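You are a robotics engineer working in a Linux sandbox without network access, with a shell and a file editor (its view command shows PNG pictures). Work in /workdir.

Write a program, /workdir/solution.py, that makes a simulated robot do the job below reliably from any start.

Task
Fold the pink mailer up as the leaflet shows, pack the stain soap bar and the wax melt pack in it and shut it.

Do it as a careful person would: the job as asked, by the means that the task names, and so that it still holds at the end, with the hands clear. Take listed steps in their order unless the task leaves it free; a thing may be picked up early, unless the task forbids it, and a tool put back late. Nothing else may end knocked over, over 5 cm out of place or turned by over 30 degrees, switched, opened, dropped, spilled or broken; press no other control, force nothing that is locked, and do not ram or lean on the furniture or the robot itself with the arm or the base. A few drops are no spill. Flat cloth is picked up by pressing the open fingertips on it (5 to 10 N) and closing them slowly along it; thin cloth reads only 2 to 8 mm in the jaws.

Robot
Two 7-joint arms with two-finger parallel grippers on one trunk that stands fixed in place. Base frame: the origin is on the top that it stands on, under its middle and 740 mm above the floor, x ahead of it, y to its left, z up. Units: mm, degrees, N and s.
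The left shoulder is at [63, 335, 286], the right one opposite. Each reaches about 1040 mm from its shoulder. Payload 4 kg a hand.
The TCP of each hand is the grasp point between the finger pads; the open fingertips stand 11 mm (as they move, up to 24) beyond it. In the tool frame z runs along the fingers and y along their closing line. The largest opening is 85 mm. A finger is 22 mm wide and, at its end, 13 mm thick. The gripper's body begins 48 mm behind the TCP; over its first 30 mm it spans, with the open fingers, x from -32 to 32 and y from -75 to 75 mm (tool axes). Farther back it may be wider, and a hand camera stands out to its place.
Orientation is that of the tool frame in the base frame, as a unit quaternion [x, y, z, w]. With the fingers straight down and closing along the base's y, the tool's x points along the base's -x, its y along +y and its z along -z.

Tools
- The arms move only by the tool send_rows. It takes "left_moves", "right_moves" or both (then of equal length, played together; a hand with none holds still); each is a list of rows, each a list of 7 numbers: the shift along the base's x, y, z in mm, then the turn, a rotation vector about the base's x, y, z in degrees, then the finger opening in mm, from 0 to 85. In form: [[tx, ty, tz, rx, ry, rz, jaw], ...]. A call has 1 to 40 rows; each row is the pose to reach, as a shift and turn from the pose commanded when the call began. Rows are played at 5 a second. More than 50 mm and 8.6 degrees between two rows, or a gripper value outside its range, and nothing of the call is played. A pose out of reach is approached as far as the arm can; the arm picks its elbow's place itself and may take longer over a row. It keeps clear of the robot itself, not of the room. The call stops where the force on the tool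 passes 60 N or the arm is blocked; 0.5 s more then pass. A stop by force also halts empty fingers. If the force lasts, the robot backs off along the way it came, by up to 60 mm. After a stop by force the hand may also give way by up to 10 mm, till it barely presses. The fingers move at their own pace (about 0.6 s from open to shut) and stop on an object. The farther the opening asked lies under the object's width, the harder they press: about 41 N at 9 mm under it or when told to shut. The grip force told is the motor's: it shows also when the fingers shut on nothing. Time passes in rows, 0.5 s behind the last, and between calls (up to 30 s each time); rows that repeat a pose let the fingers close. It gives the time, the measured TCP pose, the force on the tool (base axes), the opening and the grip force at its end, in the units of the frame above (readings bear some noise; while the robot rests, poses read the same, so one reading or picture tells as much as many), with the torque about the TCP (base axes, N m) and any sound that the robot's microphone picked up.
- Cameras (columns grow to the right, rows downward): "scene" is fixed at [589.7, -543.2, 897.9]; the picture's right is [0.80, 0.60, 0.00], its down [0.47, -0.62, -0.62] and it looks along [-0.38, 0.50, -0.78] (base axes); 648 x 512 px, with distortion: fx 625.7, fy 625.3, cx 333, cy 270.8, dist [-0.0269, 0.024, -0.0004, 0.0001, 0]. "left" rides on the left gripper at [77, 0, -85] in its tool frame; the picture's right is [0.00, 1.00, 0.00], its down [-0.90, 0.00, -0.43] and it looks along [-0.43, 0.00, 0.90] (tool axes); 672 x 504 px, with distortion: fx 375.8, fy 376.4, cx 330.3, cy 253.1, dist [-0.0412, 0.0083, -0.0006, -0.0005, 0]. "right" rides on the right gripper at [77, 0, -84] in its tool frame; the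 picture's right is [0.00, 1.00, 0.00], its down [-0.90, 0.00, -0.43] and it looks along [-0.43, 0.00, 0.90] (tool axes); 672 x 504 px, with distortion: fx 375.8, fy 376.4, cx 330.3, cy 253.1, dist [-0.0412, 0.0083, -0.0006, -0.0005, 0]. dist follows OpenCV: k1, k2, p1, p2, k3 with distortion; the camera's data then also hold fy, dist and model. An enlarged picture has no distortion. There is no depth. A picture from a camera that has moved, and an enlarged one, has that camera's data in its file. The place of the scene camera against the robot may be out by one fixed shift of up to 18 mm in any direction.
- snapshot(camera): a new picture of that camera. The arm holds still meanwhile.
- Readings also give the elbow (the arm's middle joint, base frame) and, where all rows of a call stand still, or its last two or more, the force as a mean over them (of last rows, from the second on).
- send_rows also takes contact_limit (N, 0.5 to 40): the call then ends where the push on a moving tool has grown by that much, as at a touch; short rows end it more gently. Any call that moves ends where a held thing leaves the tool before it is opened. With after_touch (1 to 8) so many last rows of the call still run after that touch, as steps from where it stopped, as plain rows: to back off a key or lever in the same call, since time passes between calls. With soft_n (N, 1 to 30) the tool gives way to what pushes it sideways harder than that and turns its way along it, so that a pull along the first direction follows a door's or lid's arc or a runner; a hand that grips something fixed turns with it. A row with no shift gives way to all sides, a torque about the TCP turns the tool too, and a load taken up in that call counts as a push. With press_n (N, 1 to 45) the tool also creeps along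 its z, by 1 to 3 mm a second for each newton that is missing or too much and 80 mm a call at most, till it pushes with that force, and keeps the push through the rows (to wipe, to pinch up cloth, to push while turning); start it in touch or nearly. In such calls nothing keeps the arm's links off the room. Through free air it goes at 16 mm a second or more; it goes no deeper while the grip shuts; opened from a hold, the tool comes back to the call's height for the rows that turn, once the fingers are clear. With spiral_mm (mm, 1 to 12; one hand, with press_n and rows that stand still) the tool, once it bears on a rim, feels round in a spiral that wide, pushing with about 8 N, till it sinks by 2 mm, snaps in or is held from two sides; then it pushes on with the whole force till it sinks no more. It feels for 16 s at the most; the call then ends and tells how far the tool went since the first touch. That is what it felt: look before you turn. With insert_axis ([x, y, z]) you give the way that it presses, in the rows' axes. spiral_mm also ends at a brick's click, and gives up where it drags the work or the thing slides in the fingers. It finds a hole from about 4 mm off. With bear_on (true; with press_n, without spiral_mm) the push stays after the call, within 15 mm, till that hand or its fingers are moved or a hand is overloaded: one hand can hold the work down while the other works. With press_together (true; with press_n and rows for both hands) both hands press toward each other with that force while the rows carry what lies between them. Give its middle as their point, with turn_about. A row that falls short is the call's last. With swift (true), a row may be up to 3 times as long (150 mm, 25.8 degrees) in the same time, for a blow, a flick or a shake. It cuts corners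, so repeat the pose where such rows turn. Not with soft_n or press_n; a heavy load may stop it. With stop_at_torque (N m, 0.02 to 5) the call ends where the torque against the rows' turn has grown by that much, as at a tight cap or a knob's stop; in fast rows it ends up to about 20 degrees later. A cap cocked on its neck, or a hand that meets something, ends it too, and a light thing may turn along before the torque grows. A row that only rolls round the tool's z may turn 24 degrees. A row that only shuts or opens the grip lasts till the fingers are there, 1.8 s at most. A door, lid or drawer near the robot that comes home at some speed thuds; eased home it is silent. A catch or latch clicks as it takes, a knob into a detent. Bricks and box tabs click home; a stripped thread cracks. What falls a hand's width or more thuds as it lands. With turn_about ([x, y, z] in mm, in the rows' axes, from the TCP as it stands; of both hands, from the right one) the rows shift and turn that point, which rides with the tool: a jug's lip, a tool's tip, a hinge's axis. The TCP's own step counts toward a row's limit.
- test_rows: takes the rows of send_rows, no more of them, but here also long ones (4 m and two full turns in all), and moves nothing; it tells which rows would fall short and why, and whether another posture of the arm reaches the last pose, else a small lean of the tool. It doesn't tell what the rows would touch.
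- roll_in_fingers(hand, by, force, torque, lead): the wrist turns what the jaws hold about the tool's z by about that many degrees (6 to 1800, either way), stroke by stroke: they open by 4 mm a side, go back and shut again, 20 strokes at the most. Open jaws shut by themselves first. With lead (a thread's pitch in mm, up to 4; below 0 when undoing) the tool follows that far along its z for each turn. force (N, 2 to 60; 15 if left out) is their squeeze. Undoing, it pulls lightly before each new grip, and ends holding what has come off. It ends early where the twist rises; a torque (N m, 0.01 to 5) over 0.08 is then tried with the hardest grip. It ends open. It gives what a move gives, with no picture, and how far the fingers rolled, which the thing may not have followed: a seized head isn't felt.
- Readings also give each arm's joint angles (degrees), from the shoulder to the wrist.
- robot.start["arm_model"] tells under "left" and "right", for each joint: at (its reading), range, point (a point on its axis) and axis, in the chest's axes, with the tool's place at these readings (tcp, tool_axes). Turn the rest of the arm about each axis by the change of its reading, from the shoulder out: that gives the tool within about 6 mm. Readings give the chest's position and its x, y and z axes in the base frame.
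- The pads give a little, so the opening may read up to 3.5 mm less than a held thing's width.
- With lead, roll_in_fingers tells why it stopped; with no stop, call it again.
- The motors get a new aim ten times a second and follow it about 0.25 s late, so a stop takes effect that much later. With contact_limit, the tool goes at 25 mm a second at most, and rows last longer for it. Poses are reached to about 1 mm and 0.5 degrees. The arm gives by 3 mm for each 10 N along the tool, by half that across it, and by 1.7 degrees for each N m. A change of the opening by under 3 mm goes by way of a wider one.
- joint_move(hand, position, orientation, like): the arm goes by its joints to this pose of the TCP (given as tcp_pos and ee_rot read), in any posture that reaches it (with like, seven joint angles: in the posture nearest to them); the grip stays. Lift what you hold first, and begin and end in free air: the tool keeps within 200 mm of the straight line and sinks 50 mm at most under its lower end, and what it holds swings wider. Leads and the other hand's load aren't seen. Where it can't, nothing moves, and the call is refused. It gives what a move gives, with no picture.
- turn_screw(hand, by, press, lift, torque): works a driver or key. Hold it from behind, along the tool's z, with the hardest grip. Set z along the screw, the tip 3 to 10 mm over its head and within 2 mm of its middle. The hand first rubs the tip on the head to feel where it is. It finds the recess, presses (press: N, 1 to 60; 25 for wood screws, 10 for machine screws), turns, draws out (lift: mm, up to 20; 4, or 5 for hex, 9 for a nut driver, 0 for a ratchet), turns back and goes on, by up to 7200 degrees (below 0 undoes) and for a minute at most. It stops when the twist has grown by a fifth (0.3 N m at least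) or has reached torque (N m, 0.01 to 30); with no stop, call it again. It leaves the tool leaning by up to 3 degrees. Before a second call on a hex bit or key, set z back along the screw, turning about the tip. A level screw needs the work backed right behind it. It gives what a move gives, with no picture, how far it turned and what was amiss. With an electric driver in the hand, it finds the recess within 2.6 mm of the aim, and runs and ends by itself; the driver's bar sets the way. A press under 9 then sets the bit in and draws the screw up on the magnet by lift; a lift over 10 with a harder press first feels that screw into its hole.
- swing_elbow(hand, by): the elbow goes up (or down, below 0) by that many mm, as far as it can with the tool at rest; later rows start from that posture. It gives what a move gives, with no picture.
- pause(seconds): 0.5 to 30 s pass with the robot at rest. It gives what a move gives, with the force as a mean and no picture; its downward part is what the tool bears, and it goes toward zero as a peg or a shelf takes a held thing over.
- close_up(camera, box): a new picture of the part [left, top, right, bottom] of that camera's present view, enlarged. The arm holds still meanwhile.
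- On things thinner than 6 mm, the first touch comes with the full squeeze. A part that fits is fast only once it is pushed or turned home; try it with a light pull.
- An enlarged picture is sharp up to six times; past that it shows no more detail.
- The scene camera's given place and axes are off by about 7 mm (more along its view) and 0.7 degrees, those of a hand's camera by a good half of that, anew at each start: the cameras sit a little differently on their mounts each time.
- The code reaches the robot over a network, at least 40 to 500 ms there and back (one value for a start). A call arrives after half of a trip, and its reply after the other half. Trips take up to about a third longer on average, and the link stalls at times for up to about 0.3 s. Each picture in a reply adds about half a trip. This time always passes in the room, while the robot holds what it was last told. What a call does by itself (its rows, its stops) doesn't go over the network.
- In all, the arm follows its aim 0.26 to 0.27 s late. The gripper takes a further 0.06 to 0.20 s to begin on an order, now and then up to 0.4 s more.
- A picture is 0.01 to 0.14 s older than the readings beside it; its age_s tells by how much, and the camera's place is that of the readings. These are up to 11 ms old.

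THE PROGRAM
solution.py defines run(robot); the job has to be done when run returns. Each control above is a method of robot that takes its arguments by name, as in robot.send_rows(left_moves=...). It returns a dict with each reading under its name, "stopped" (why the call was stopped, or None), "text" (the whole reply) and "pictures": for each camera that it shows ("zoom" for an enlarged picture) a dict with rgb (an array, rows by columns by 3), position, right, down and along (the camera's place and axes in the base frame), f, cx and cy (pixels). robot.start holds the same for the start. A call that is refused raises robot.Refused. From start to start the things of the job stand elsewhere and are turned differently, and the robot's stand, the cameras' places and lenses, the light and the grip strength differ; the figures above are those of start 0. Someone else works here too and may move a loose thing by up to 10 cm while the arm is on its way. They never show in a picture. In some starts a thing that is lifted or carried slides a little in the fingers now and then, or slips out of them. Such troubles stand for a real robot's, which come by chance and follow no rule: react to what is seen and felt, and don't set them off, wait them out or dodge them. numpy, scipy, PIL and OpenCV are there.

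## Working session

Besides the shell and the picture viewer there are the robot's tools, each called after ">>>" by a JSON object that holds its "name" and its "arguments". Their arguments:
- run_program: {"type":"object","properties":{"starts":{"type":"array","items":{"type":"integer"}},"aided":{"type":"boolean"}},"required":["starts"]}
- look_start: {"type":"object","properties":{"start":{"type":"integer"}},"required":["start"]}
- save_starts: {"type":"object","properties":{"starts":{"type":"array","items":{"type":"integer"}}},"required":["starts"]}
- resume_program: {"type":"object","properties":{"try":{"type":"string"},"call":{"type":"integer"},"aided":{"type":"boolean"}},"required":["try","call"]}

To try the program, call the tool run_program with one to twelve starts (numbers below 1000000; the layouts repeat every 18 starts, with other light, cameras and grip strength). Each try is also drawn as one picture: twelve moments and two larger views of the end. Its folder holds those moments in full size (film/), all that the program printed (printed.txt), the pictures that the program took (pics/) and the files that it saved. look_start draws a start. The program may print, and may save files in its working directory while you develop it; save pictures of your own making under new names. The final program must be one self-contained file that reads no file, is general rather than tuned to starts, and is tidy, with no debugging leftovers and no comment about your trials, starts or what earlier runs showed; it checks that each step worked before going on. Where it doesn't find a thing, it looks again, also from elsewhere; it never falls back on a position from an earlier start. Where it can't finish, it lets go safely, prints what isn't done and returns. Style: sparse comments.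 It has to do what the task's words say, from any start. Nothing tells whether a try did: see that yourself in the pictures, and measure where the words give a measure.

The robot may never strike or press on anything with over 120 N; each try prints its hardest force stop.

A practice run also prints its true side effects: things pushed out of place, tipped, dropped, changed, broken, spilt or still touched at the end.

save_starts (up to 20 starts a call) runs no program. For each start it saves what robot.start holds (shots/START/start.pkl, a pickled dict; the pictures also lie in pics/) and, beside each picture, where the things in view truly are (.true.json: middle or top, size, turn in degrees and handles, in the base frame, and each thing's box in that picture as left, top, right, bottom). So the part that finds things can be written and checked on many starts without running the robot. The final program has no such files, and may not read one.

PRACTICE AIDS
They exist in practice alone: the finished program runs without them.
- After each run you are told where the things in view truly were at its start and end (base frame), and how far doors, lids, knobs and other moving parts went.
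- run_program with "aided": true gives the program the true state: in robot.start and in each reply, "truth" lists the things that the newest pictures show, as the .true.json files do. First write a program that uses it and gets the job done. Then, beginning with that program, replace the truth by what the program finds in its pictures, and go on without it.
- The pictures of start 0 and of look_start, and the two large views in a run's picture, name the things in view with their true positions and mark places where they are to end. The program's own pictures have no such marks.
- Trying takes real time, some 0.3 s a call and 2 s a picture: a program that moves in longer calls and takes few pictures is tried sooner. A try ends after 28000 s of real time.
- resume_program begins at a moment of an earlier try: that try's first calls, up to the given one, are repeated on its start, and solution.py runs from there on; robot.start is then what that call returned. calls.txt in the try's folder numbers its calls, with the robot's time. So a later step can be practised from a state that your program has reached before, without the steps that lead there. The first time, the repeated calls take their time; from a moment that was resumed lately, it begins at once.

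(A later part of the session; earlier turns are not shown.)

```bash
cd /workdir; cat src/c_plan.py
```

```text
# ---------------------------------------------------------------- planning

CELL, CORNER, CELLS = 12, np.array([-400, -1000, 0]), (125, 167, 70)
NOTHING = np.zeros((0, 3)), np.zeros(0)


def squeeze(spare, wanted=20):
    """A cost that begins where less than wanted is to spare."""
    return np.maximum(wanted - spare, 0) ** 2


def wound(hand, path):
    """The cost of a path on which the wrist would roll past its stop."""
    return 5000 * (np.abs(np.diff(posture(hand, path)[..., 6])) > 290).sum(-1)


def counted(points):
    cells = np.int32(np.round((points - CORNER) / CELL))
    cells = cells[((cells >= 0) & (cells < CELLS)).all(1)]
    return np.bincount(np.ravel_multi_index(cells.T, CELLS), minlength=np.prod(CELLS)).reshape(CELLS)


def depth_in(mask):
    return np.float32(CELL * np.where(mask, ndimage.distance_transform_edt(mask) - 0.5, 0.5 - ndimage.distance_transform_edt(~mask)))


def hull(mask):
    return cv2.fillConvexPoly(np.zeros(mask.shape, np.uint8), cv2.convexHull(np.int32(np.argwhere(mask)[:, ::-1])), 1) > 0


@cache
def stand_field():
    x, y, z = [np.float32(low + CELL * np.arange(n)) for low, n in zip(CORNER, CELLS)]
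    field = np.full(CELLS, np.float32(1e3))
    for a, b, c, radius in np.float32(np.c_[STAND]):
        field = np.minimum(field, np.sqrt((x[:, None, None] - a) ** 2 + (y[:, None] - b) ** 2 + (z - c) ** 2) - radius)
    # Flat card slides under the robot's feet.
    return np.where(z < 20, np.maximum(field, 14), field)


class Room:
    """Distances from the table's edge and from all that stands fixed. What was not seen to be free counts as taken."""

    def __init__(self, clouds, visited, loose=NOTHING):
        """clouds: the stereo points, each lot with its camera's place; visited: where the arms were; loose: the things of the job."""
        def cover(points, margin=0):
            mask = counted(points * [1, 1, 0])[..., 0] > 0
            return ndimage.distance_transform_edt(~mask) * CELL <= margin if mask.any() else mask

        points = np.concatenate([cloud for cloud, _ in clouds])
        floor = np.concatenate([(eye + (p - eye) * (eye[2] / (eye[2] - p[:, 2:])))[np.abs(p[:, 2] + 740) < 70] for p, eye in clouds])
        table = ndimage.binary_opening(cover(points[np.abs(points[:, 2]) < 12]) & ~cover(loose[0], 15), iterations=2)
        pieces = ndimage.label(ndimage.binary_dilation(table, iterations=4) | cover(loose[0], 15))[0]
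        table = table & (pieces == np.bincount(pieces[table], minlength=1).argmax()) | cover(np.zeros((1, 3)), 45)
        self.edge = depth_in(hull(table))
        free = hull(table | ndimage.binary_opening(cover(floor, 12), iterations=2) | cover(loose[0], 40) | cover(visited[0], 90))

        solid = (counted(points[points[:, 2] > 30]) >= 3) & ~cover(loose[0], 30)[..., None]
        pieces = ndimage.label(solid, np.ones((3, 3, 3)))[0]
        solid &= np.bincount(pieces.ravel())[pieces] >= 6
        solid = np.maximum.accumulate(solid[..., ::-1], -1)[..., ::-1]
        self.field = np.minimum(depth_in(free[..., None] & ~solid) - 5, stand_field())

    def clearance(self, body):
        cells = np.moveaxis((body[0] - CORNER) / CELL, -1, 0)
        return (ndimage.map_coordinates(self.field, cells, order=1, mode="nearest") - body[1]).min(-1)

    def support(self, points):
        """How far these points lie within the table's edge."""
        return ndimage.map_coordinates(self.edge, columns((points - CORNER) / CELL)[:2], order=1, mode="nearest")[..., 0]


def paced(poses_at, length):
    """The shares of a way that cut it into even rows."""
    t = np.linspace(0, 1, 41)
    p, R, _ = poses_at(t)
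    effort = np.r_[0, np.cumsum(np.maximum(norm(np.diff(p, axis=0)) / length, norm(turn_of(R[1:] @ inverse(R[:-1]))) * 5.4 / length) + 1e-6)]
    return np.interp(np.linspace(0, effort[-1], int(effort[-1]) + 2), effort, t)


class Planner:
    """Finds places for the hands and the mailer, and ways between them, that keep clear of everything."""

    def __init__(self, arms, things):
        self.arms, self.things, self.mailer, self.room = arms, things, things[0], None

    def clearance(self, hand, pose, avoid):
        centres, radii = arm_balls(hand, reachable(hand, pose))
        body = centres[..., :-3, :], radii[:-3]
        return np.minimum(self.room.clearance(body), gap(body, avoid))

    def spare(self, hand, pose, avoid=NOTHING):
        return np.minimum(leeway(hand, pose), self.clearance(hand, pose, avoid))

    def other_arm(self, hand, margin=8):
        centres, radii = self.arms.body(OTHER[hand])
        return centres, radii + margin

    def standing(self, *ignored):
        centres, radii = joined(NOTHING, *[thing.balls() for thing in self.things if thing not in ignored])
        return centres[centres[:, 2] > 8], radii[centres[:, 2] > 8]

    def route(self, hand, goal, height, avoid, load=None):
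        """Up to this height or more, round the shoulder with the wrist rolling the way its range allows, and down; and whether that is free."""
        def parts(pose, q):
            (heading, lean), w, rolled = heading_and_lean(pose[1]), wrist(hand, pose)[:2], -SIGN[hand] * (q[6] + q[4] * cos(q[5]))
            return w, lean, rolled + wrap(heading - bearing(w) - rolled)

        start = self.arms.aim[hand]
        (w0, lean0, roll0), (w1, lean1, roll1) = parts(start, self.arms.joints(hand)), parts(goal, posture(hand, goal))

        def poses(detours, t):
            rise, out_bow, way_bow, out_wave, way_wave, lean_x, lean_y = columns(detours)
            bow, wave = sin(180 * t), sin(360 * t)
            z = np.maximum(start[0][2], height + np.abs(rise)) * (1 - t) + np.maximum(goal[0][2], height + np.abs(rise)) * t
            lean = [a + (b - a) * t + more / 6 * bow for a, b, more in zip(lean0, lean1, (lean_x, lean_y))]
            along = HAND * orient(0, lean)[..., 2]
            nearest = np.sqrt(np.maximum(NEAREST ** 2 - (z - along[..., 2] - SHOULDER[hand][2]) ** 2, 0))
            out = np.maximum(norm(w0) * (1 - t) + norm(w1) * t + out_bow * bow + out_wave * wave, nearest)
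            way = bearing(w0) * (1 - t) + bearing(w1) * t + (way_bow * bow + way_wave * wave) / 7
            p = (SHOULDER[hand] + along) * [1, 1, 0] + vec(out * cos(way), out * sin(way), z)
            return p, orient(way + roll0 + (roll1 - roll0) * t, lean), goal[2]

        def spare(detours, samples=20):
            """What is to spare along the way, and the same less a berth that widens with the distance from its ends."""
            path = poses(detours, np.linspace(0, 1, samples))
            reach, clear = leeway(hand, path), self.clearance(hand, path, avoid)
            if load:
                body = path[0][..., None, :] + held @ inverse(path[1]), np.full(3, 32.0)
                reach, clear = np.minimum(reach, self.room.support(path[0]) - 15), np.minimum(clear, gap(body, avoid))
            berth = np.minimum(np.minimum(*[norm((path[0] - end[0])[..., :2]) for end in (start, goal)]) / 4, 18)
            return np.minimum(reach, clear), np.minimum(reach, clear - berth)

        def cost(detours):
            free, wide = spare(detours)
            return (squeeze(wide) + 10 * squeeze(free, 4)).mean(-1) + (detours ** 2).sum(-1) / 400

        lengthwise = start[1][:, 0] * [1, 1, 0] / norm(start[1][:2, 0]) @ start[1]
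        held, detour = tip_depth(50) * UP + np.outer((-28, 0, 28), lengthwise), np.zeros(7)
        ends = spare(detour)[0][[0, -1]]
        wished, needed = np.minimum(np.linspace(*ends, 20) + 20 * sin(np.linspace(0, 180, 20)), 10) - 2, min(*ends, 0)
        for which, wanted, far in ((1, wished, 160), (0, needed, 280)):
            if (spare(detour)[which] < wanted).any():
                sides = np.array([-1, -0.45, 0, 0.45, 1]) * far
                detour = search(cost, [detour, *grid(sides[2:], sides, sides, *[[0]] * 4)], np.full(7, far / 4), 9, 40)[0]
        path = poses(detour, paced(lambda t: poses(detour, t), 44))
        top = unstacked(reachable(hand, path))
        return [opened(top[0], start[2]), *top[1:], goal], spare(detour, 70)[0].min() > needed - 9

    def cleared_route(self, hand, goal, height, avoid, load, margin):
        """A route that the other hand has left. If that one is hemmed in, this one first draws back to its own side."""
        for hemmed_in in (False, True):
            if hemmed_in:
                self.make_way(hand, self.other_arm(hand), wanted=np.inf, outwards=[3])
            path, free = self.route(hand, goal, height, avoid, load)
            require(free, f"there was no free way for the {hand} hand")
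            with suppress(Failed):
                self.make_way(OTHER[hand], thinned(arm_balls(hand, stacked(path))), wanted=16 + margin)
                return path
        raise Failed("the arms were in each other's way")

    def travel(self, hand, goal, height, load=None, avoid=None, alone=False):
        """alone: the other hand is idle and makes way. Where the robot finds its arms too close, a lower and wider way is tried."""
        avoid = self.standing(load) if avoid is None else avoid
        self.unflip(hand, avoid)
        for height, margin in ((height, 8), (min(height, 60), 25)):
            if alone:
                path = self.cleared_route(hand, goal, height, avoid, load, margin)
            else:
                path, free = self.route(hand, goal, height, joined(avoid, self.other_arm(hand, margin)), load)
                free = free or self.spare(hand, stacked(path[:-1]), joined(avoid, self.other_arm(hand, 0))).min() > -3
                require(free, f"there was no free way for the {hand} hand")
            # The elbow drifts aside as the arm swings round, so it is set right every so often.
            ways = bearing(wrist(hand, stacked(path[:-1])))
            drift = (abs(self.arms.joints(hand)[2]) + np.abs(ways - ways[0]) / 2) // 24
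            cuts = np.flatnonzero(np.diff(drift, prepend=0)) + 1
            for first, last in zip([0, *cuts], [*cuts, None]):
                if first:
                    self.raise_elbow(hand, avoid)
                trouble = self.arms.go({hand: path[first:last]}, step=46, carrying=bool(load))
                if trouble:
                    break
            if trouble != "out of reach":
                break
        require(not trouble, f"the {hand} hand did not get to its place ({trouble})")

    def raise_elbow(self, hand, avoid):
        """Takes the arm back to its upright posture, where the hand has room for the swerve that this makes."""
        now, upright = self.arms.joints(hand), posture(hand, self.arms.aim[hand])
        if abs(now[2]) > 12:
            swerve = pose_at(hand, np.linspace(now, upright, 9), self.arms.aim[hand][2])
            if swerve[0][:, 2].min() > 60 and self.spare(hand, swerve, joined(avoid, self.other_arm(hand))).min() > 6:
                self.arms.take_posture(hand, upright)

    def unflip(self, hand, avoid):
        """A wrist that has come to bend backward is turned round, with the hand in line with the forearm."""
        (p, R, jaw), q = self.arms.aim[hand], self.arms.joints(hand)
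        if q[5] < 0 and abs(q[4]) > 90:
            above, way = p + max(150 - p[2], 0) * UP, bearing(wrist(hand, (p, R)))
            poses = np.tile(above, (14, 1)), orient(heading_and_lean(R)[0], np.outer((-cos(way), -sin(way)), range(0, 70, 5))), jaw
            costs = posture(hand, poses)[:, 5] ** 2 + 5 * squeeze(self.spare(hand, poses, joined(avoid, self.other_arm(hand))), 12)
            pose = unstacked(poses)[costs.argmin()]
            require(not self.arms.go({hand: [(above, R, jaw), pose]}), f"the {hand} wrist could not be turned round")
            self.arms.take_posture(hand, posture(hand, pose))

    def free_pose(self, hand, wish, avoid):
        """An upright pose in free air that keeps wish(x, y, z, heading, roll) low, and its cost."""
        def parts(points):
            way, out, z, roll = np.transpose(points)
            return SHOULDER[hand][0] + out * cos(way), SHOULDER[hand][1] + out * sin(way), z, way + roll, roll

        def cost(points):
            pose = tip(*parts(points)[:4])
            return (3 * squeeze(self.spare(hand, pose, avoid), 35) + 20 * squeeze(posture(hand, pose)[:, 1], 12)
                    + 3 * squeeze(points[:, 2], 150) + wish(*parts(points)))

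        starts = grid(range(-120, 121, 20), range(290, 660, 60), (160, 240, 320), (-105, 0, 105))
        best, least = search(cost, starts, (10, 30, 30, 30))
        return tip(*parts(best)[:4]), least

    def make_way(self, hand, body, avoid=None, height=150, wanted=24, outwards=(0.3, 1, 3)):
        """Takes this hand away if it is near this body."""
        def wish(x, y, z, heading, roll):
            return norm(vec(x, y, z) - p) + np.abs(wrap(heading - bearing(R[:, 0]))) - outward * SIGN[hand] * y

        if gap(self.arms.body(hand), body) < wanted:
            (p, R, _), avoid, other = self.arms.aim[hand], self.standing() if avoid is None else avoid, self.other_arm(hand)
            if self.spare(hand, (np.r_[p[:2], max(p[2], height)], R, 0), other) < 0:
                height = 60
            for outward in outwards:
                goal = self.free_pose(hand, wish, joined(body, self.standing(), other))[0]
                if self.route(hand, goal, height, joined(avoid, other))[1]:
                    break
            self.travel(hand, goal, height, avoid=avoid)

    def crowding(self, places, card, rests, avoid=NOTHING):
        """The cost of card in this shape at these places; rests are its points that must be over the table."""
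        frames = Frame(*columns(places))
        body = frames.world(card[0]), card[1] - 5
        return (squeeze(np.minimum(self.room.clearance(body), gap(body, avoid)))
                + squeeze(self.room.support(frames.world(vec(*np.transpose(rests), 0))).min(-1), 35))

    def strain(self, places, hand, poses, hold):
        """The cost of this hand's going through these poses while the other is at hold, with the mailer at these places."""
        frames = Frame(*columns(places))
        poses = {hand: frames.place(stacked(poses), SIGN[hand]), OTHER[hand]: frames.place(hold, -SIGN[hand])}
        arms = [(centres[..., 8:-2:2, :], radii[8:-2:2]) for centres, radii in (arm_balls(h, poses[h]) for h in HANDS)]
        return (sum(squeeze(self.spare(h, poses[h])) for h in HANDS) + squeeze(between(*arms))).max(-1) + wound(hand, poses[hand])

    def slide(self, hand, grip, start, goal, card, avoid):
        """A way for the mailer from place to place in this grip, given in its frame, and its cost."""
        def places(detours, t):
            way = np.r_[goal[:2] - start[:2], wrap(goal[2] - start[2])] + detours[..., None, :1] * [0, 0, 360]
            bends = detours[..., None, 1:4] * sin(180 * t)[:, None] + detours[..., None, 4:] * sin(360 * t)[:, None]
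            return start + way * t[:, None] + bends * [1, 1, 0.3]

        def poses(path):
            return Frame(*columns(path)[..., 0]).place(grip, SIGN[hand])

        def cost(detours):
            path = places(detours, np.linspace(0, 1, 18))
            costs = self.crowding(path, card, [(0, 65)], avoid) + squeeze(self.spare(hand, poses(path)))
            return costs.mean(-1) + costs.max(-1) / 2 + wound(hand, poses(path)) + norm(np.diff(path, axis=-2) * [1, 1, 3]).sum(-1) / 8

        rounds = {0, -np.sign(wrap(goal[2] - start[2])) * (abs(wrap(goal[2] - start[2])) > 90)}
        detour, least = search(cost, grid(rounds, *[(-130, 0, 130)] * 3, *[[0]] * 3), [0] + [50] * 6, 10, 24)
        return places(detour, paced(lambda t: poses(places(detour, t)), 24)), least
```

```bash
cd /workdir; cat src/a_core.py
```

```text
"""Folds the pink mailer, packs the soap bar and the wax melts in it and shuts it."""
import re
from contextlib import suppress
from functools import cache
from itertools import product

import cv2
import numpy as np
from scipy import ndimage
from scipy.spatial import cKDTree
from scipy.spatial.transform import Rotation

HANDS = ("left", "right")
SIGN, OTHER = {"left": 1, "right": -1}, {"left": "right", "right": "left"}
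SHOULDER = {h: np.array([62.0, 332.0 * SIGN[h], 286.0]) for h in HANDS}
UPPER_ARM, FOREARM, HAND = 420.8, 314.4, 309.5
NEAREST, FARTHEST = 245, 710
UP = np.array([0.0, 0.0, 1.0])


class Failed(Exception):
    pass


def require(condition, otherwise):
    if not condition:
        raise Failed(otherwise)


# ---------------------------------------------------------------- geometry
# A pose is (position, rotation, opening). Most functions also take arrays of them.

def wrap(a):
    return (a + 180.0) % 360.0 - 180.0


def cos(a):
    return np.cos(np.radians(a))


def sin(a):
    return np.sin(np.radians(a))


def acos(x):
    return np.degrees(np.arccos(np.clip(x, -1, 1)))


def norm(v):
    return np.linalg.norm(v, axis=-1)


def vec(*parts):
    return np.stack(np.broadcast_arrays(*parts), -1).astype(float)


def bearing(v):
    v = np.asarray(v)
    return np.degrees(np.arctan2(v[..., 1], v[..., 0]))


def apply(R, v):
    return np.einsum("...ij,...j->...i", R, v)


def inverse(R):
    return np.swapaxes(R, -1, -2)


def turn(vector):
    v = np.radians(vector)
    K, half_turns = np.cross(np.eye(3), v[..., None, :]), norm(v)[..., None, None] / np.pi
    return np.eye(3) + np.sinc(half_turns) * K + np.sinc(half_turns / 2) ** 2 / 2 * K @ K


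def turn_of(matrix):
    return Rotation.from_matrix(matrix).as_rotvec(degrees=True)


def rotz(a):
    return turn(vec(0, 0, a))


def tip_depth(jaw):
    """How far the fingertips stand beyond the TCP at this opening."""
    return 11 + 0.942 * (np.sqrt(57.15 ** 2 - (jaw / 2 - 5) ** 2) - 43.13)


def orient(heading, lean=(0, 0)):
    """A hand pointing down, its camera toward heading, its wrist leaning by lean (degrees along x and y)."""
    return turn(vec(-lean[1], lean[0], 0)) @ rotz(heading) @ np.diag([1.0, -1.0, -1.0])


def heading_and_lean(R):
    up = -R[:, 2]
    lean = up[:2] * acos(up[2]) / max(norm(up[:2]), 1e-9)
    return -bearing(orient(0, lean).T @ R[:, 0]), lean


def tip(x, y, z, heading=-90, lean=(0, 0), jaw=0, shift=(0, 0)):
    """The pose that puts the middle between the fingertips, or the spot shift away from it, at this point."""
    spot = apply(turn(vec(-lean[1], lean[0], 0)), vec(*shift, -tip_depth(jaw)))
    p, R = np.broadcast_arrays((vec(x, y, z) - spot)[..., None], orient(heading, lean))
    return p[..., 0], R, jaw


def raised(pose, by):
    return pose[0] + vec(0, 0, by), pose[1], pose[2]


def opened(pose, jaw):
    return pose[0], pose[1], jaw


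def swung(pose, point, vector):
    R = turn(vector)
    return point + apply(R, pose[0] - point), R @ pose[1], pose[2]


def stacked(poses):
    return tuple(np.array(part, float) for part in zip(*poses))


def unstacked(poses):
    return list(zip(poses[0], poses[1], np.broadcast_to(poses[2], len(poses[0]))))


def columns(points):
    """The coordinates of many points one by one, each with a further axis to spread along."""
    return np.moveaxis(np.asarray(points, float), -1, 0)[..., None]


def grid(*ranges):
    return np.array(list(product(*ranges)), float)


def search(cost, starts, spread, rounds=12, count=60, tries=1):
    """A point where cost, which takes many points at once, is low, and its cost. It sets out from the best of the starts."""
    def descend(best, least):
        for scale in np.geomspace(1, 0.08, rounds):
            steps = scale * np.asarray(spread) * chance.normal(size=(count, len(best))) * (chance.random((count, len(best))) < share)
            steps = np.cumsum(steps[np.argsort(cost(best + steps))[:4]], 0)
            costs = cost(best + steps)
            if costs.min() < least:
                best, least = best + steps[costs.argmin()], costs.min()
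        return best, least

    chance, starts = np.random.default_rng(0), np.atleast_2d(starts).astype(float)
    share = max(0.3, 2 / max(np.count_nonzero(spread), 1))
    firsts = np.concatenate([cost(starts[k:k + 200]) for k in range(0, len(starts), 200)])
    return min((descend(starts[k], firsts[k]) for k in firsts.argsort()[:tries]), key=lambda found: found[1])


class Frame:
    """A place on the table. For the mailer u runs along its floor and v toward its lid."""

    def __init__(self, x, y, yaw):
        self.origin, self.yaw, self.axes = vec(x, y, 0), yaw, rotz(yaw)

    def world(self, points):
        return apply(self.axes, points) + self.origin

    def local(self, points):
        return apply(inverse(self.axes), points - self.origin)

    def place(self, pose, side=1):
        """A pose given in this frame, in the base frame; side -1 mirrors it from +u to -u."""
        return self.world(pose[0] * [side, 1, 1]), self.axes * [side, 1, 1] @ pose[1] * [1, side, 1], pose[2]

    def seen_from(self, pose, side=1):
        return self.local(pose[0]) * [side, 1, 1], inverse(self.axes * [side, 1, 1]) @ pose[1] * [1, side, 1], pose[2]


# ---------------------------------------------------------------- the robot's body
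# Bodies are covered with balls: (centres, radii).

def wrist(hand, pose):
    return pose[0] - HAND * pose[1][..., 2] - SHOULDER[hand]


def posture(hand, pose):
    """The joint angles of this pose with the elbow straight up."""
    def corner(a, b, c):
        return acos((a * a + b * b - c * c) / (2 * a * b))

    w, s = wrist(hand, pose), SIGN[hand]
    q2, q4 = acos(w[..., 2] / norm(w)) - corner(UPPER_ARM, norm(w), FOREARM), 180 - corner(UPPER_ARM, FOREARM, norm(w))
    M = inverse(rotz(bearing(w)) @ turn(vec(0, q2 + q4, 0))) @ pose[1]
    way = np.where(M[..., 0, 2] > -np.abs(M[..., 1, 2]), 1, -1)
    q5, q6 = bearing(way[..., None] * M[..., 2]), way * acos(M[..., 2, 2])
    q7 = bearing(-apply(inverse(rotz(q5) @ turn(vec(0, q6, 0))), M[..., 0]))
    return vec(-s * bearing(w), q2, 0, q4, s * q5, q6, s * q7)


def pose_at(hand, q, jaw):
    p, R = SHOULDER[hand], np.eye(3)
    for length, roll, bend in ((UPPER_ARM, -q[..., 0], q[..., 1]), (FOREARM, q[..., 2], q[..., 3]), (HAND, q[..., 4], q[..., 5])):
        R = R @ rotz(SIGN[hand] * roll) @ turn(vec(0, bend, 0))
        p = p + length * R[..., 2]
    return p, R @ rotz(180 + SIGN[hand] * q[..., 6]), jaw


def rod(a, b, radius, count):
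    a, b = np.asarray(a, float)[..., None, :], np.asarray(b, float)[..., None, :]
    return a + (b - a) * np.linspace(0, 1, count)[:, None], np.full(count, float(radius))


def joined(*bodies):
    return np.concatenate([body[0] for body in bodies], -2), np.concatenate([body[1] for body in bodies])


def hand_balls(pose):
    p, R, jaw = pose
    depth = tip_depth(jaw)
    balls = [(0, s * y, z, r) for s in (1, -1)
             for y, z, r in ((jaw / 2 + 6, depth - 10, 13), (jaw / 2 + 12, depth - 38, 20), (jaw / 6 + 42, -60, 26))]
    balls += [(0, 0, -85, 48), (-45, 0, -96, 28), (77, 0, -87, 28), (63, 25, -137, 28), (63, -25, -137, 28)]
    balls += [(0, 0, z, 48) for z in (-140, -195, -250, -310)]
    centres = np.stack(np.broadcast_arrays(*[vec(*ball[:3]) for ball in balls]), -2)
    return p[..., None, :] + centres @ inverse(R), np.array([ball[3] for ball in balls], float)


def upright_elbow(hand, pose):
    q2, way = posture(hand, pose)[..., 1], bearing(wrist(hand, pose))
    return SHOULDER[hand] + UPPER_ARM * vec(sin(q2) * cos(way), sin(q2) * sin(way), cos(q2))


def arm_balls(hand, pose, elbow=None):
    """The hand and its arm, the shoulder last."""
    elbow = upright_elbow(hand, pose) if elbow is None else elbow
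    return joined(hand_balls(pose), rod(SHOULDER[hand] + wrist(hand, pose), elbow, 48, 6), rod(elbow, SHOULDER[hand], 50, 8))


STAND = joined(rod((-8, -12, 70), (-180, 5, 800), 22, 26), rod((0, 0, 10), (0, 0, 40), 55, 2), rod((35, -15, 90), (-85, -15, 90), 32, 5),
               *[rod(SHOULDER[h] * [1, 1, low], SHOULDER[h], radius, 8) for h in HANDS for low, radius in ((0, 50), (0.8, 62))])


def gap(a, b):
    """The least distance between each of the bodies a and the body b."""
    points, least = np.float32(a[0]).reshape(-1, 3), np.full(a[0].shape[:-1], 1e3)
    for radius in np.unique(b[1]):
        distance = cKDTree(b[0][b[1] == radius]).query(points, distance_upper_bound=radius + 120)[0]
        least = np.minimum(least, distance.reshape(least.shape) - radius)
    return (least - a[1]).min(-1)


def between(a, b):
    """The least distance between the bodies a and b, pair by pair."""
    return (norm(a[0][..., None, :] - b[0][..., None, :, :]) - a[1][:, None] - b[1]).min((-1, -2))


def thinned(body, spacing=18):
    """One body made of all the balls of many, without those that nearly coincide."""
    centres, radii = body[0].reshape(-1, 3), np.broadcast_to(body[1], body[0].shape[:-1]).ravel()
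    keep = np.unique(np.c_[centres / np.maximum(spacing, radii * 0.6)[:, None], radii].round(), axis=0, return_index=True)[1]
    return centres[keep], radii[keep]


def reachable(hand, pose):
    """The pose, leaning by up to five degrees about its fingertips where the wrist would be too near or too far."""
    w, along = wrist(hand, pose), pose[1][..., 2]
    axis, missing = np.cross(w / norm(w)[..., None], along) + 1e-9, np.clip(norm(w), NEAREST, FARTHEST) - norm(w)
    angle = np.clip(np.degrees(missing / (HAND + 20) / norm(axis)), -5, 5)
    return swung(pose, pose[0] + along * tip_depth(np.asarray(pose[2]))[..., None], axis * (angle / norm(axis))[..., None])


def leeway(hand, pose):
    """Roughly how many mm this pose lies within what the arm can reach."""
    d, q = norm(wrist(hand, pose)), np.abs(posture(hand, pose))
    d = np.minimum(d - NEAREST, FARTHEST - d)
    return np.minimum.reduce([13 + d / 2, 13 + 3 * d, 2 * (160 - q[..., 0]), 2 * (172 - q[..., 6]), 3 * (116 - q[..., 5])])


# ---------------------------------------------------------------- moving

class Arms:
    """Moves of the two hands through poses in the base frame."""

    def __init__(self, robot):
        self.robot, self.state = robot, robot.start
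        self.aim = {h: opened(self.pose(h), float(round(self.pose(h)[2]))) for h in HANDS}
        self.heard = ""

    def call(self, name, **args):
        reply = getattr(self.robot, name)(**args)
        if "left_tcp_pos" in reply:
            self.state = reply
        self.heard += " ".join(re.findall(r"heard:.*", reply["text"]))
        return reply

    def pose(self, hand):
        R = Rotation.from_quat(self.state[hand + "_ee_rot"]).as_matrix()
        return np.array(self.state[hand + "_tcp_pos"], float), R, float(np.clip(self.state[hand + "_grip_width"], 0, 85))

    def force(self, hand):
        return np.array(self.state.get(hand + "_mean force", self.state[hand + "_wrist_force"]), float)

    def rows(self, paths, step, rest=0):
        rows = {}
        for hand, poses in paths.items():
            rows[hand], (p0, R0, _) = [], self.aim[hand]
            for p1, R1, jaw in poses:
                twist = turn_of(R1 @ R0.T)
                n = int(np.ceil(max(norm(p1 - p0) / step, norm(twist) / 8.4, 1) - 1e-6))
                rows[hand] += [(p0 + (p1 - p0) * k / n, turn(twist * k / n) @ R0, jaw) for k in range(1, n + 1)]
                p0, R0 = p1, R1
        count = max(map(len, rows.values())) + rest
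        return {h: r + r[-1:] * (count - len(r)) for h, r in rows.items()}

    def relative(self, hand, rows):
        p0, R0, _ = self.aim[hand]
        return [[*map(float, p - p0), *map(float, turn_of(R @ R0.T)), float(jaw)] for p, R, jaw in rows]

    def go(self, paths, step=25.0, rest=0, carrying=False, **options):
        """Plays the paths (hand: poses); gives why they were cut short, or None."""
        rows, restarts = self.rows(paths, step, rest), 0
        while any(rows.values()):
            reply = self.call("send_rows", **{h + "_moves": self.relative(h, r[:40]) for h, r in rows.items()}, **options)
            short = [float(x) for pair in re.findall(r"short by ([\d.]+) mm and ([\d.]+) deg", reply["text"]) for x in pair]
            trouble = reply["stopped"] or ("out of reach" if max(short, default=0) > 5 else None)
            for h, r in rows.items():
                astray = norm(self.force(h)) < 3 and norm(self.pose(h)[0] - r[:40][-1][0]) > 7
                unsure = trouble or astray or "press_n" in options or h + " hand out of reach" in reply["text"]
                self.aim[h] = opened(self.pose(h), r[:40][-1][2]) if unsure else r[:40][-1]
            if reply["stopped"]:
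                self.aim = {h: opened(self.pose(h), self.aim[h][2]) for h in HANDS}
            row = re.search(r"stopped in row (\d+)", reply["text"])
            if not trouble:
                rows = self.rows({h: r[40:] for h, r in rows.items()}, step + 1)
            elif row and "left the tool" in reply["text"] and not carrying and restarts < 6:
                # Card that springs away from a finger is reported as a lost hold.
                rows, restarts = self.rows({h: r[int(row[1]) - 1:] for h, r in rows.items()}, step + 1), restarts + 1
            else:
                return trouble
        return None

    def body(self, hand):
        return arm_balls(hand, self.pose(hand), np.array(self.state[hand + "_elbow"], float))

    def joints(self, hand):
        return np.array(self.state[hand + "_joint angles"], float)

    def take_posture(self, hand, joints):
        p, R, _ = self.aim[hand]
        with suppress(self.robot.Refused):
            reply = self.call("joint_move", hand=hand, position=p.tolist(), orientation=Rotation.from_matrix(R).as_quat().tolist(), like=joints.tolist())
            require(not reply["stopped"], f"the {hand} arm was stopped")
```

```bash
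cd /workdir; cat src/w_dbg.py | head -80; grep -n "######" runs/088_start43/log.txt | tail -30
```

```text
import pickle
from PIL import Image


SHORT = {"front wall": "F", "back wall": "B", "left front ear": "lfe", "right front ear": "rfe", "left back ear": "lbe", "right back ear": "rbe",
         "left outer wall": "lo", "right outer wall": "ro", "left wall top": "lt", "right wall top": "rt", "left inner wall": "li", "right inner wall": "ri",
         "left lid wing": "lw", "right lid wing": "rw", "lid": "L", "tuck flap": "T"}


class Dbg(Arms):
    def __init__(s, robot):
        s.log = open("log.txt", "w"); s.calls = RESUME["call"] if RESUME else 0; s.truth = robot.start.get("truth"); s.scene = robot.start["pictures"].get("scene") if "pictures" in robot.start else None
        s.last = {}; s.F = None
        super().__init__(robot)
    def say(s, *a):
        print(*a, file=s.log); s.log.flush()
    def call(s, name, **kw):
        r = super().call(name, **kw)
        if name != "test_rows": s.calls += 1
        if name == "joint_move": s.say(f"   elbow {kw['hand'][0]} t{r['clock']:.0f}", [round(a) for a in r[kw['hand'] + '_joint angles']], r["stopped"] or "")
        if "truth" in r: s.truth = r["truth"]
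        s.reply = r
        for l in r.get('text','').split('\n'):
            if re.search('heard', l) and 'clock' in r.get('text', ''): s.say('   SOUND', s.calls, l)
        return r
    def go(s, paths, **kw):
        t = super().go(paths, **kw); r = s.state
        F = s.frame() if s.truth else Frame(0, 0, 0)
        for h, p in paths.items():
            pos, R, _ = s.pose(h); tp = F.local(pos + R[:, 2] * tip_depth(s.pose(h)[2]))
            s.say(f"#{s.calls} t{r['clock']:.0f} {h[0]} tip{tp.round().astype(int).tolist()} e{((pos - p[-1][0]) @ F.axes).round(1).tolist()} F{(s.force(h) @ F.axes).round(1).tolist()} w{r[h+'_grip_width']} q{[round(a) for a in r[h+'_joint angles']]}".replace(", ", ","), s.changes())
        extra = [l[:170] for l in r["text"].split("\n") if not l.startswith(("left_", "right_", "clock", "chest", "stops so far", "heard")) and "joints allow" not in l and l.strip()]
        if extra: s.say("   ", extra)
        return t
    def angles(s):
        return {SHORT.get(t["name"][12:], t["name"][12:]): t["now"] for t in s.truth or [] if "now" in t}
    def changes(s):
        a = s.angles(); c = {k: v for k, v in a.items() if abs(v - s.last.get(k, 0)) > 1.5}; s.last.update(c)
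        return " ".join(f"{k}={v:.0f}" for k, v in c.items())
    def thing(s, name):
        return next((t for t in s.truth if t["name"] == name), None)
    def frame(s):
        t = {x["name"].replace("pink mailer ", ""): x for x in s.truth}
        if "pink mailer" not in t: return s.F or Frame(0, 0, 0)
        known = {"front wall": (0, -59), "back wall": (0, 59), "left outer wall": (-98, 0), "right outer wall": (98, 0)}
        c, yaw = np.array([*t["pink mailer"]["centre"][:2], 0.0]), t["pink mailer"]["yaw"]
        ax = [bearing(t[n]["axis"]) + d for n, d in (("back wall", 0), ("front wall", 180), ("left outer wall", -90), ("right outer wall", 90)) if n in t]
        if ax: yaw = yaw + 0.5 * np.mean(wrap(np.array(ax) - yaw))
        cs = [c] + [np.array([*t[n]["pivot"][:2], 0]) - rotz(yaw) @ np.array([*k, 0]) for n, k in known.items() if n in t]
        s.F = Frame(*np.mean(cs, 0)[:2], yaw)
        return s.F


import time, traceback, os
Arms, _Job = Dbg, Job
ABBR = lambda k: "".join(w[0] for w in k.split()).replace("f", "T") if k == "flap" else {"front": "F", "back": "B", "lid": "L"}.get(k) or {"l": "r", "r": "l"}[k[0]] + "".join(w[0] for w in k.split()[1:])


def _overlay(E, things, P):
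    im = P.rgb.copy()
    for thing in things:
        px = P.project(thing.outline(thing.state, P.position), E.mount(P))[0]
        for q in np.clip(px, -999, 9999): cv2.circle(im, tuple(np.int32(q)), 0, (255, 255, 255))
        e = E.edges(thing, P, 3)
        if e:
            for k, n, o in zip(e[0], e[1], e[3]): cv2.circle(im, tuple(np.int32(px[k] * 8)), 12, (0, 255, 0) if np.isfinite(o) else (0, 0, 255), -1, shift=3)
    return cv2.resize(im, (560, 420), interpolation=cv2.INTER_AREA)


class Job(_Job):
    def __init__(s, robot):
        super().__init__(robot); s.say = s.arms.say; s.count = 0; s.leaders = []; s.depth = 0; refine = s.eyes.refine; route = s.planner.route
        def logged(thing, pictures, doubt, calibrate=False):
            q, left = refine(thing, pictures, doubt, calibrate); g = s.arms; e = ""
            if g.truth and g.thing(thing.name):
                t = g.thing(thing.name); F = g.frame() if thing is s.mailer else Frame(*t["centre"][:2], t["yaw"])
                e = f"err{F.local(thing.frame.origin)[:2].round(1).tolist()} {wrap(2 * (thing.state[2] - F.yaw)) / 2:.1f} tilt{t.get('tilt')}"
            tr = g.angles() if g.truth else {}
            folds = " ".join(f"{ABBR(k)}={thing[k]:.0f}" + (f"/{tr[ABBR(k)]:.0f}" if ABBR(k) in tr else "") for k in list(thing.index)[1:] if doubt[thing.index[k]] > 5) if thing is s.mailer else ""
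            s.say(f"  == #{g.calls} {thing.colour} {thing.state[:3].round().astype(int).tolist()} q{q:.2f} s{left[:2].max():.1f} {e} {folds}".replace(", ", ","))
57:###### clear stain soap bar 78
73:###### clear wax melt pack 94
74:###### raise_front [] 94
130:###### raise_back [] 151
151:###### square_walls [] 174
188:###### turn_ears ['left'] 219
223:###### turn_ears ['right'] 265
243:###### first_side ['left'] 288
319:###### first_side ['left'] 383
343:###### first_side ['left'] 410
```

```bash
cd /workdir; sed -n 243,370p runs/088_start43/log.txt | sed -e 's/ q\[[^]]*\]//' -e 's/\.[0-9]\([],]\)/\1/g' -e 's/-0\([],]\)/0\1/g' -e 's/ e\[0,0,0\]//' -e 's/ F\[0,0,0\]//' -e 's/ tip/ /' | cut -c1-170 | tail -n +38
```

```text
#335 t635 l [123,4,71] F[1,1,-2] w3.4 ri=5 rt=-4 ro=71 rbe=80 rfe=80 F=66 B=64
#336 t636 l [122,3,73] e[-1,0,0] F[1,0,0] w10.1 ri=14 rt=-1 ro=68 rbe=78
#337 t637 l [118,3,59] F[2,0,0] w10.1 
#338 t643 l [118,3,59] w3.2 ri=2 ro=72 rbe=80
#339 t646 l [161,3,7] e[0,0,1] F[3,-2,3] w3.2 ri=6 rt=81 ro=5 rbe=67 rfe=68
#340 t649 l [161,3,8] e[2,0,1] F[6,0,6] w3.6 ri=16 rt=100 ro=2
#341 t650 l [163,3,6] F[1,-1,0] w3.1 rt=74
#342 t653 l [136,3,56] F[4,0,3] w3.1 ri=4 rt=32 ro=54 rbe=70 rfe=70
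#343 t655 r [-33,-1,95] e[3,1,-12] w0.0 rt=44 ro=40 rbe=67 rfe=68
  == #346 pink [307,-266,100] q0.90 s0.7 err[-5,1] 0.9 tilt2 ro=39/40 rt=41/44 ri=45/5
#347 t660 r [-109,-20,95] w84.9 
#348 t661 r [-108,1,83] e[1,0,0] w84.9 
#349 t666 r [-111,-1,57] e[0,-1,4] F[-3,0,10] w37.9 ro=38 lfe=66 lbe=66 rbe=75 rfe=76 lo=2
  == #352 pink [306,-265,100] q0.96 s0.6 err[-4,2] 0.8 tilt2 F=86 B=84
#353 t670 l [98,2,68] e[2,0,0] F[5,0,2] w3.1 ri=-3 rt=3 ro=90 lfe=64 lbe=64 rbe=90 rfe=90 lo=0
#354 t672 l [94,3,69] w25.0 ri=10 rt=19 ro=82 rbe=88 rfe=88
#355 t674 l [211,2,134] e[0,0,-1] w55.4 ri=21 rt=29 F=86 B=85
  == #358 pink [306,-263,100] q0.98 s0.9 err[0,2] 0.1 tilt0 ro=39 rt=39/29 ri=8/21
#359 t678 l [210,1,59] e[-1,0,-1] w55.4 ro=39 rfe=81 rbe=80
#360 t682 l [77,3,71] e[0,1,0] F[1,0,0] w55.4 rt=40 ri=32 ro=90 rbe=90 rfe=90
#362 t688 l [84,5,16] w33.4 ri=68 rt=86 F=84
#363 t690 l [95,5,18] F[0,0,2] w9.4 ri=109 rt=71
#364 t692 l [95,5,17] e[0,0,10] F[5,0,19] w9.4 
#365 t694 l [95,5,17] e[-2,0,15] F[6,1,28] w9.0 
#366 t695 l [95,5,17] e[-4,0,19] F[4,1,34] w9.5 
#367 t697 l [95,5,17] e[-3,0,23] F[7,1,41] w9.5 ri=105 rt=75
#368 t698 l [96,6,7] w26.1 ri=103
#369 t700 l [96,5,85] w26.1 
  == #372 pink [307,-266,100] q0.97 s1.2 err[-2,3] 0.8 tilt0 rfe=91/90 rbe=91/90 ro=86/90 rt=98/76 ri=91/103
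#373 t704 l [82,0,130] e[0,-1,0] F[0,0,-1] w26.1 
   elbow l t710 [64, 27, -1, 118, -23, 0, -52] 
#375 t713 l [89,4,81] e[0,0,1] F[0,0,-1] w0.0 
   SOUND 376 heard: click, click
#376 t714 l [87,3,69] e[-1,0,10] F[3,0,16] w0.0 rt=81 ri=98
#377 t716 l [87,3,67] e[-1,-1,8] F[6,1,29] w0.0 rt=88 ri=91
#378 t717 l [87,3,67] e[-4,0,0] F[0,0,34] w0.0 
#379 t719 r [-108,1,121] e[0,1,0] w40.6 
#380 t722 r [-192,-25,119] e[0,-1,-1] w0.0 rt=90 ri=90
  == #383 pink [307,-266,100] q0.96 s0.6 err[-2,3] 1.1 tilt0 F=70/84 B=86/84 ro=86/90
###### first_side ['left'] 383
#384 t726 l [217,8,115] e[8,1,-20] w55.6 
   route r True spare 69 13 13 rows 13 top 143 cpu 0.6
#385 t730 r [-109,-21,93] e[1,-1,-1] w85.3 
#386 t731 r [-107,-8,83] e[1,0,-1] w85.3 
#387 t734 r [-108,-15,59] e[0,-4,6] F[0,-2,14] w41.4 lfe=66 lo=3 F=91
  == #390 pink [303,-272,97] q0.89 s0.6 err[-8,1] 0.5 tilt3 ro=65/90 rt=104/90 ri=22
#391 t737 l [203,3,59] w55.6 
#392 t741 l [73,2,69] e[1,1,-2] F[7,1,2] w57.0 
#393 t745 l [83,1,16] F[3,1,1] w33.9 lfe=78 lo=0
#394 t748 l [95,0,16] e[-1,0,-1] F[2,0,1] w9.2 lfe=84
#395 t749 l [95,0,15] e[-2,0,8] F[7,1,17] w9.2 
#396 t751 l [95,0,15] e[-5,0,13] F[4,1,23] w9.2 
#397 t752 l [95,1,15] e[-5,0,17] F[7,2,29] w9.2 
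#398 t754 l [95,1,15] e[-5,0,21] F[10,4,38] w9.2 
#399 t755 l [94,0,5] e[-2,0,-3] w26.1 lfe=85
#400 t756 l [94,2,83] e[-2,1,-1] w26.1 
  == #403 pink [301,-275,97] q0.98 s0.9 err[0,2] 0.5 tilt0 rfe=91/90 rbe=91/90 ro=87/90 rt=103/89 ri=87/91
LETGO 403 the tabs of a side did not click home ['first_side', 'lock_side', 'require']
#404 t759 l [93,3,85] e[-1,1,0] w46.0 
#405 t760 l [93,4,125] e[-1,1,0] F[-1,-1,0] w46.0 
#406 t761 r [-99,-11,62] w61.8 lfe=71 lbe=61
#407 t763 r [-106,-11,101] e[1,0,-1] w61.8 lfe=69
  == #410 pink [304,-273,98] q0.96 s0.5 err[0,2] 0.7 tilt0 F=89 B=86 ro=88/90
###### first_side ['left'] 410
#411 t766 l [121,-5,128] w55.2 
   elbow l t767 [63, 36, 2, 87, -4, 53, -67] 
#413 t769 l [216,4,135] e[0,-1,0] w55.2 
   route r True spare 21 21 21 rows 3 top 167 cpu 0.7
#414 t771 r [-105,-19,95] w85.3 
#415 t772 r [-104,0,85] F[0,-1,0] w85.3 
#416 t776 r [-102,-18,60] e[-1,-3,7] F[-1,-2,16] w41.2 lo=2
  == #419 pink [296,-282,95] q0.98 s0.6 err[-4,2] 0.7 tilt2 ro=85/90 rt=98/89 ri=27
#420 t779 l [208,3,59] w55.2 
#421 t782 l [75,3,71] F[2,0,0] w55.2 
#422 t786 l [83,3,17] F[2,0,1] w33.3 lfe=71 lo=0
#423 t789 l [95,3,16] e[2,1,0] F[4,1,1] w9.6 ri=92
#424 t790 l [96,3,16] e[0,1,9] F[7,2,16] w9.0 
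#425 t792 l [96,3,16] e[-1,1,14] F[6,4,23] w9.0 
#426 t794 l [95,3,16] e[-1,1,18] F[8,5,30] w9.0 
#427 t795 l [95,2,16] e[-1,1,22] F[11,5,37] w9.0 
#428 t796 l [93,1,8] F[0,-1,0] w25.9 
#429 t798 l [93,3,85] e[0,1,0] F[-1,0,0] w25.9 rt=88
  == #432 pink [294,-282,95] q0.98 s0.9 err[0,2] 0.4 tilt0 rfe=95/90 rbe=91/90 ro=88/90 rt=92/88 ri=87/92
   route l True spare 15 15 55 rows 6 top 164 cpu 0.6
#433 t802 l [91,3,80] w0.0 
#434 t803 l [91,4,70] e[0,0,11] F[7,2,17] w0.0 
#435 t805 l [90,4,70] e[0,0,10] F[11,3,31] w0.0 rt=90 ri=90
#436 t806 l [91,4,70] e[-7,-2,0] F[-1,0,33] w0.0 lfe=72
LETGO 436 the tabs of a side did not click home ['first_side', 'lock_side', 'require']
#437 t807 l [91,4,69] F[0,0,34] w0.0 rt=92 ri=88
#438 t809 l [104,-11,82] e[7,1,-23] w0.0 
```

```bash
cd /workdir; grep -n "######\|LETGO\|PLAN" runs/088_start24/log.txt | cut -c1-220; L=$(grep -n "LETGO" runs/088_start24/log.txt | head -1 | cut -d: -f1); sed -n $((L-32)),$((L+3))p runs/088_start24/log.txt | sed -e 's/\.[0-9]\([],]\)/\1/g' -e 's/-0\([],]\)/0\1/g' -e 's/ e\[0,0,0\]//' -e 's/ F\[0,0,0\]//' -e 's/ tip/ /' | cut -c1-190
```

```text
41:PLAN cpu 32 141 {'walls': ([326.0, -320.0, 148.0], 48), 'ears': ([298.0, -377.0, 122.0], 0), 'sides': ([326.0, -320.0, 148.0], 61), 'tilt': ([305.0, -362.0, 17.0], 69), 'bend': ([259.0, -259.0, 85.0], 1), 'shut': ([33
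42:###### clear stain soap bar 63
58:###### clear wax melt pack 78
74:###### raise_front [] 94
107:###### raise_back [] 132
126:###### square_walls [] 154
156:###### turn_ears ['right'] 191
184:###### turn_ears ['left'] 228
202:###### first_side ['left'] 249
241:LETGO 295 the left hand was stopped (out of reach) ['first_side', 'crease_side', 'move', 'require']
250:###### first_side ['left'] 302
290:LETGO 345 the finger slid off the edge of the card ['first_side', 'crease_side', 'lift_edge']
296:###### first_side ['left'] 352
312:LETGO 368 the finger slid off the edge of the card ['first_side', 'crease_side', 'lift_edge']
319:LETGO 375 the finger slid off the edge of the card ['fold', 'fold', 'fold', 'logged', 'first_side', 'crease_side', 'lift_edge']
  == #260 pink [326,-318,508] q0.99 s0.4 err[1,0] 0.1 tilt0 
#261 t514 l [186,-3,15] e[2,-3,0] w0.0 q[81,45,2,95,1,31,-138] 
#262 t516 l [186,-2,4] e[1,-1,10] F[4,-4,16] w0.0 q[81,46,2,94,1,30,-138] 
#263 t517 l [185,-2,3] e[1,-1,9] F[8,-9,32] w0.0 q[82,46,3,94,1,30,-139] 
#264 t519 l [186,-2,4] e[-5,6,0] F[0,-1,35] w0.0 q[82,46,3,96,1,27,-138] 
#265 t521 r [-28,-59,25] e[2,0,2] w85.2 q[1,33,-9,128,13,20,127] F=74
#266 t523 r [-29,-58,114] e[1,1,0] F[0,0,1] w85.2 q[-5,20,-16,123,8,38,132] 
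  == #269 pink [327,-318,508] q1.00 s0.4 err[0,-1] 0.3 tilt1 F=74/74
#270 t528 r [-187,-27,123] e[3,0,2] w0.1 q[2,37,12,88,-1,67,66] 
  == #273 pink [328,-318,508] q0.98 s0.4 err[0,0] 0.2 tilt1 
#274 t532 r [-41,-3,16] e[3,0,1] w0.1 q[4,37,8,118,-6,40,66] 
#275 t533 r [-41,-3,4] e[3,0,9] F[3,2,22] w0.1 q[4,38,7,118,-6,38,66] 
#276 t535 r [-41,-3,4] e[3,0,9] F[4,3,33] w0.1 q[3,38,7,118,-6,38,66] 
#277 t536 r [-41,-3,4] e[-7,-2,0] F[-5,1,34] w0.1 q[4,38,7,120,-6,36,66] 
#278 t538 l [186,-4,23] e[6,-8,-24] F[1,0,0] w0.0 q[81,44,3,94,0,32,-137] 
#279 t540 l [190,-23,118] e[0,1,-1] w0.0 q[76,32,0,97,-3,38,-132] 
  == #282 pink [327,-319,508] q0.97 s0.5 err[0,0] 0.2 tilt0 
#283 t545 l [247,4,16] e[0,3,2] w0.0 q[70,48,-20,92,20,42,-68] 
#284 t548 l [240,3,0] e[6,2,3] F[11,-1,8] w0.0 q[69,50,-22,91,22,41,-68] 
#285 t550 l [238,3,18] e[9,2,-2] F[12,0,3] w0.0 q[68,49,-22,90,21,44,-66] ri=8 rt=8
#286 t551 l [217,3,50] e[5,2,2] F[9,-3,8] w0.0 q[67,47,-23,86,20,50,-64] ri=44
#287 t552 l [245,3,61] e[0,2,0] w0.0 q[69,44,-23,90,19,48,-67] ri=17 rt=-0
#288 t554 l [244,0,3] e[-1,0,0] w0.0 q[70,49,-20,92,21,40,-68] 
#289 t557 l [173,0,25] F[3,1,2] w0.0 q[64,52,-23,80,21,50,-61] ri=96 rt=12
#290 t560 l [225,1,90] e[-1,1,0] w0.0 q[66,43,-24,86,18,53,-64] ri=47 rt=1
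   route l True spare 36 4 4 rows 14 top 114 cpu 0.7
#291 t562 l [225,1,90] e[-1,1,0] w0.0 q[66,43,-24,86,18,53,-64] 
   elbow l t564 [80, 40, 0, 87, -2, 51, -47] 
#293 t567 l [181,1,12] e[0,1,0] w70.2 q[90,53,22,80,-23,51,-120] 
#294 t570 l [168,0,6] F[1,-2,2] w2.8 q[89,54,22,79,-23,52,-120] ri=83 rt=6
#295 t575 l [133,0,66] e[4,0,-4] F[2,0,1] w2.8 q[60,56,-34,67,30,66,-152] ri=30 rt=0 ro=60 rfe=76 rbe=74 F=69 B=65
    ['left hand out of reach, approached as far as the arm can: row 11 (row 11: the arm would meet the other arm; short by 10.0 mm and 0.0 degrees)']
LETGO 295 the left hand was stopped (out of reach) ['first_side', 'crease_side', 'move', 'require']
#296 t576 l [132,0,66] w23.2 q[60,56,-34,67,30,66,-152] ri=45 ro=49 rfe=70 rbe=67
#297 t577 l [133,0,67] e[0,0,-39] F[1,0,0] w23.2 q[60,55,-34,67,30,66,-152] 
    ['left hand out of reach, approached as far as the arm can: row 1 (row 1: the arm would meet the other arm; short by 12.0 mm and 0.0 degrees)']
```

```bash
cd /workdir; grep -n "PLAN" runs/088_start25/log.txt | cut -c1-260; L=$(grep -n "LETGO" runs/088_start25/log.txt | cut -d: -f1 | tr '\n' ' '); echo $L;  L=$(grep -n "#621 " runs/088_start25/log.txt | head -1 | cut -d: -f1); sed -n $((L-30)),$((L+10))p runs/088_start25/log.txt | sed -e 's/\.[0-9]\([],]\)/\1/g' -e 's/-0\([],]\)/0\1/g' -e 's/ e\[0,0,0\]//' -e 's/ F\[0,0,0\]//' -e 's/ tip/ /' | cut -c1-190
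```

```text
50:PLAN cpu 27 165 {'walls': ([318.0, -229.0, 92.0], 0), 'ears': ([309.0, -264.0, 92.0], 0), 'sides': ([308.0, -253.0, 101.0], 0), 'tilt': ([324.0, -221.0, 56.0], 1), 'bend': ([276.0, -208.0, 98.0], 0), 'shut': ([284.0, -213.0, 105.0], 88)}
539 555 610 621
#589 t1098 r [-30,-60,131] w84.7 q[-4,17,-29,125,13,41,72] T=42 L=6
  == #592 pink [284,-213,104] q0.98 s0.5 err[0,2] -0.6 tilt0 F=88/90
  == #595 pink [284,-213,104] q0.97 s0.5 err[0,2] -0.6 tilt0 
###### shut [] 595
#596 t1102 l [193,-17,199] e[0,0,-1] w0.3 q[0,11,-46,126,-32,30,8] 
   elbow l t1106 [39, 7, -1, 127, -46, 37, 22] 
#598 t1108 l [173,29,171] e[-1,0,0] w49.5 q[35,11,-15,138,-84,21,48] 
   elbow l t1110 [48, 10, 0, 138, -84, 25, 49] 
#600 t1111 l [169,52,154] w49.5 q[56,14,4,145,-118,27,77] 
   route r True spare 1 1 68 rows 12 top 230 cpu 0.6
#601 t1113 r [-29,-61,217] e[1,0,-1] w84.7 q[-9,8,-32,116,5,58,80] T=35
#602 t1115 r [-137,-38,208] e[0,0,-3] w49.3 q[-35,21,-18,106,-14,75,86] 
   elbow r t1116 [-22, 20, -1, 106, -18, 78, 92] 
#604 t1118 r [-170,57,153] e[0,1,0] w49.3 q[-35,31,6,111,-17,79,95] 
#605 t1120 l [115,55,151] w49.5 q[60,19,2,136,-119,23,72] 
#605 t1120 r [-115,59,151] e[0,1,1] F[-1,0,0] w49.3 q[-31,27,4,120,-20,73,93] 
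#606 t1125 l [84,-2,108] e[0,-1,0] F[0,0,1] w49.6 q[28,50,-2,114,-81,63,42] rw=88 lw=88 L=51
#606 t1125 r [-88,-2,107] F[0,0,1] w50.0 q[-10,56,6,92,-19,96,54] 
  == #609 pink [290,-209,105] q0.99 s1.2 err[1,0] 0.7 tilt0 L=52/51 rw=90/88 lw=85/88
#610 t1128 r [-138,15,151] w49.8 q[-15,52,7,89,-14,102,57] 
#611 t1132 r [-24,-24,155] e[0,1,1] w75.5 q[15,6,25,138,-43,43,-29] 
#612 t1134 r [-11,-32,120] F[0,0,1] w75.8 q[14,13,22,142,-55,37,-18] T=56
#613 t1136 l [161,23,159] w49.6 q[22,39,0,128,-78,65,46] 
   route l True spare 58 16 16 rows 25 top 200 cpu 0.5
#614 t1141 l [87,99,189] w85.2 q[70,25,-2,97,-8,50,62] 
#615 t1143 l [42,86,111] e[2,1,1] F[0,0,-1] w85.2 q[78,42,-3,82,12,58,78] 
#616 t1144 l [21,73,44] w85.2 q[77,49,-3,80,13,52,78] 
#617 t1146 r [-11,-32,115] e[0,-1,1] F[0,-2,2] w55.9 q[20,19,25,129,-38,50,-43] T=76 L=54
#619 t1149 r [-12,-26,113] e[0,-1,0] F[1,-4,4] w35.2 q[23,29,28,117,-31,66,-54] T=113
#620 t1151 r [-11,-36,90] F[-1,-2,3] w36.1 q[22,44,27,103,-29,80,-62] L=67
#621 t1152 l [20,71,45] e[-42,64,-79] F[0,2,0] w85.2 q[77,49,-3,80,13,52,78] 
    ['left hand out of reach, approached as far as the arm can: row 1 (row 1: the arm would meet the other arm; short by 20.0 mm and 0.0 degrees)']
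LETGO 621 the left hand was stopped (out of reach) ['shut', 'tuck_flap', 'move', 'require']
#622 t1153 l [20,71,45] F[0,2,0] w85.2 q[77,49,-3,80,13,52,78] 
#623 t1154 l [20,71,45] e[0,-5,-63] F[1,1,0] w85.2 q[77,49,-3,80,13,52,78] 
    ['left hand out of reach, approached as far as the arm can: row 1 (row 1: the arm would meet the other arm; short by 13.0 mm and 0.0 degrees)']
#624 t1156 r [-12,-34,91] e[0,1,-1] w56.3 q[22,45,26,103,-29,81,-61] T=105
#625 t1157 r [-27,-56,121] e[0,1,-1] w56.3 q[21,43,27,97,-27,87,-63] 
  == #628 pink [287,-210,102] q0.91 s0.7 err[0,-1] -1.5 tilt0 B=89/91 L=66/66 T=6/105
###### shut [] 628
   route l True spare -31 -31 15 rows 22 top 169 cpu 0.0
```

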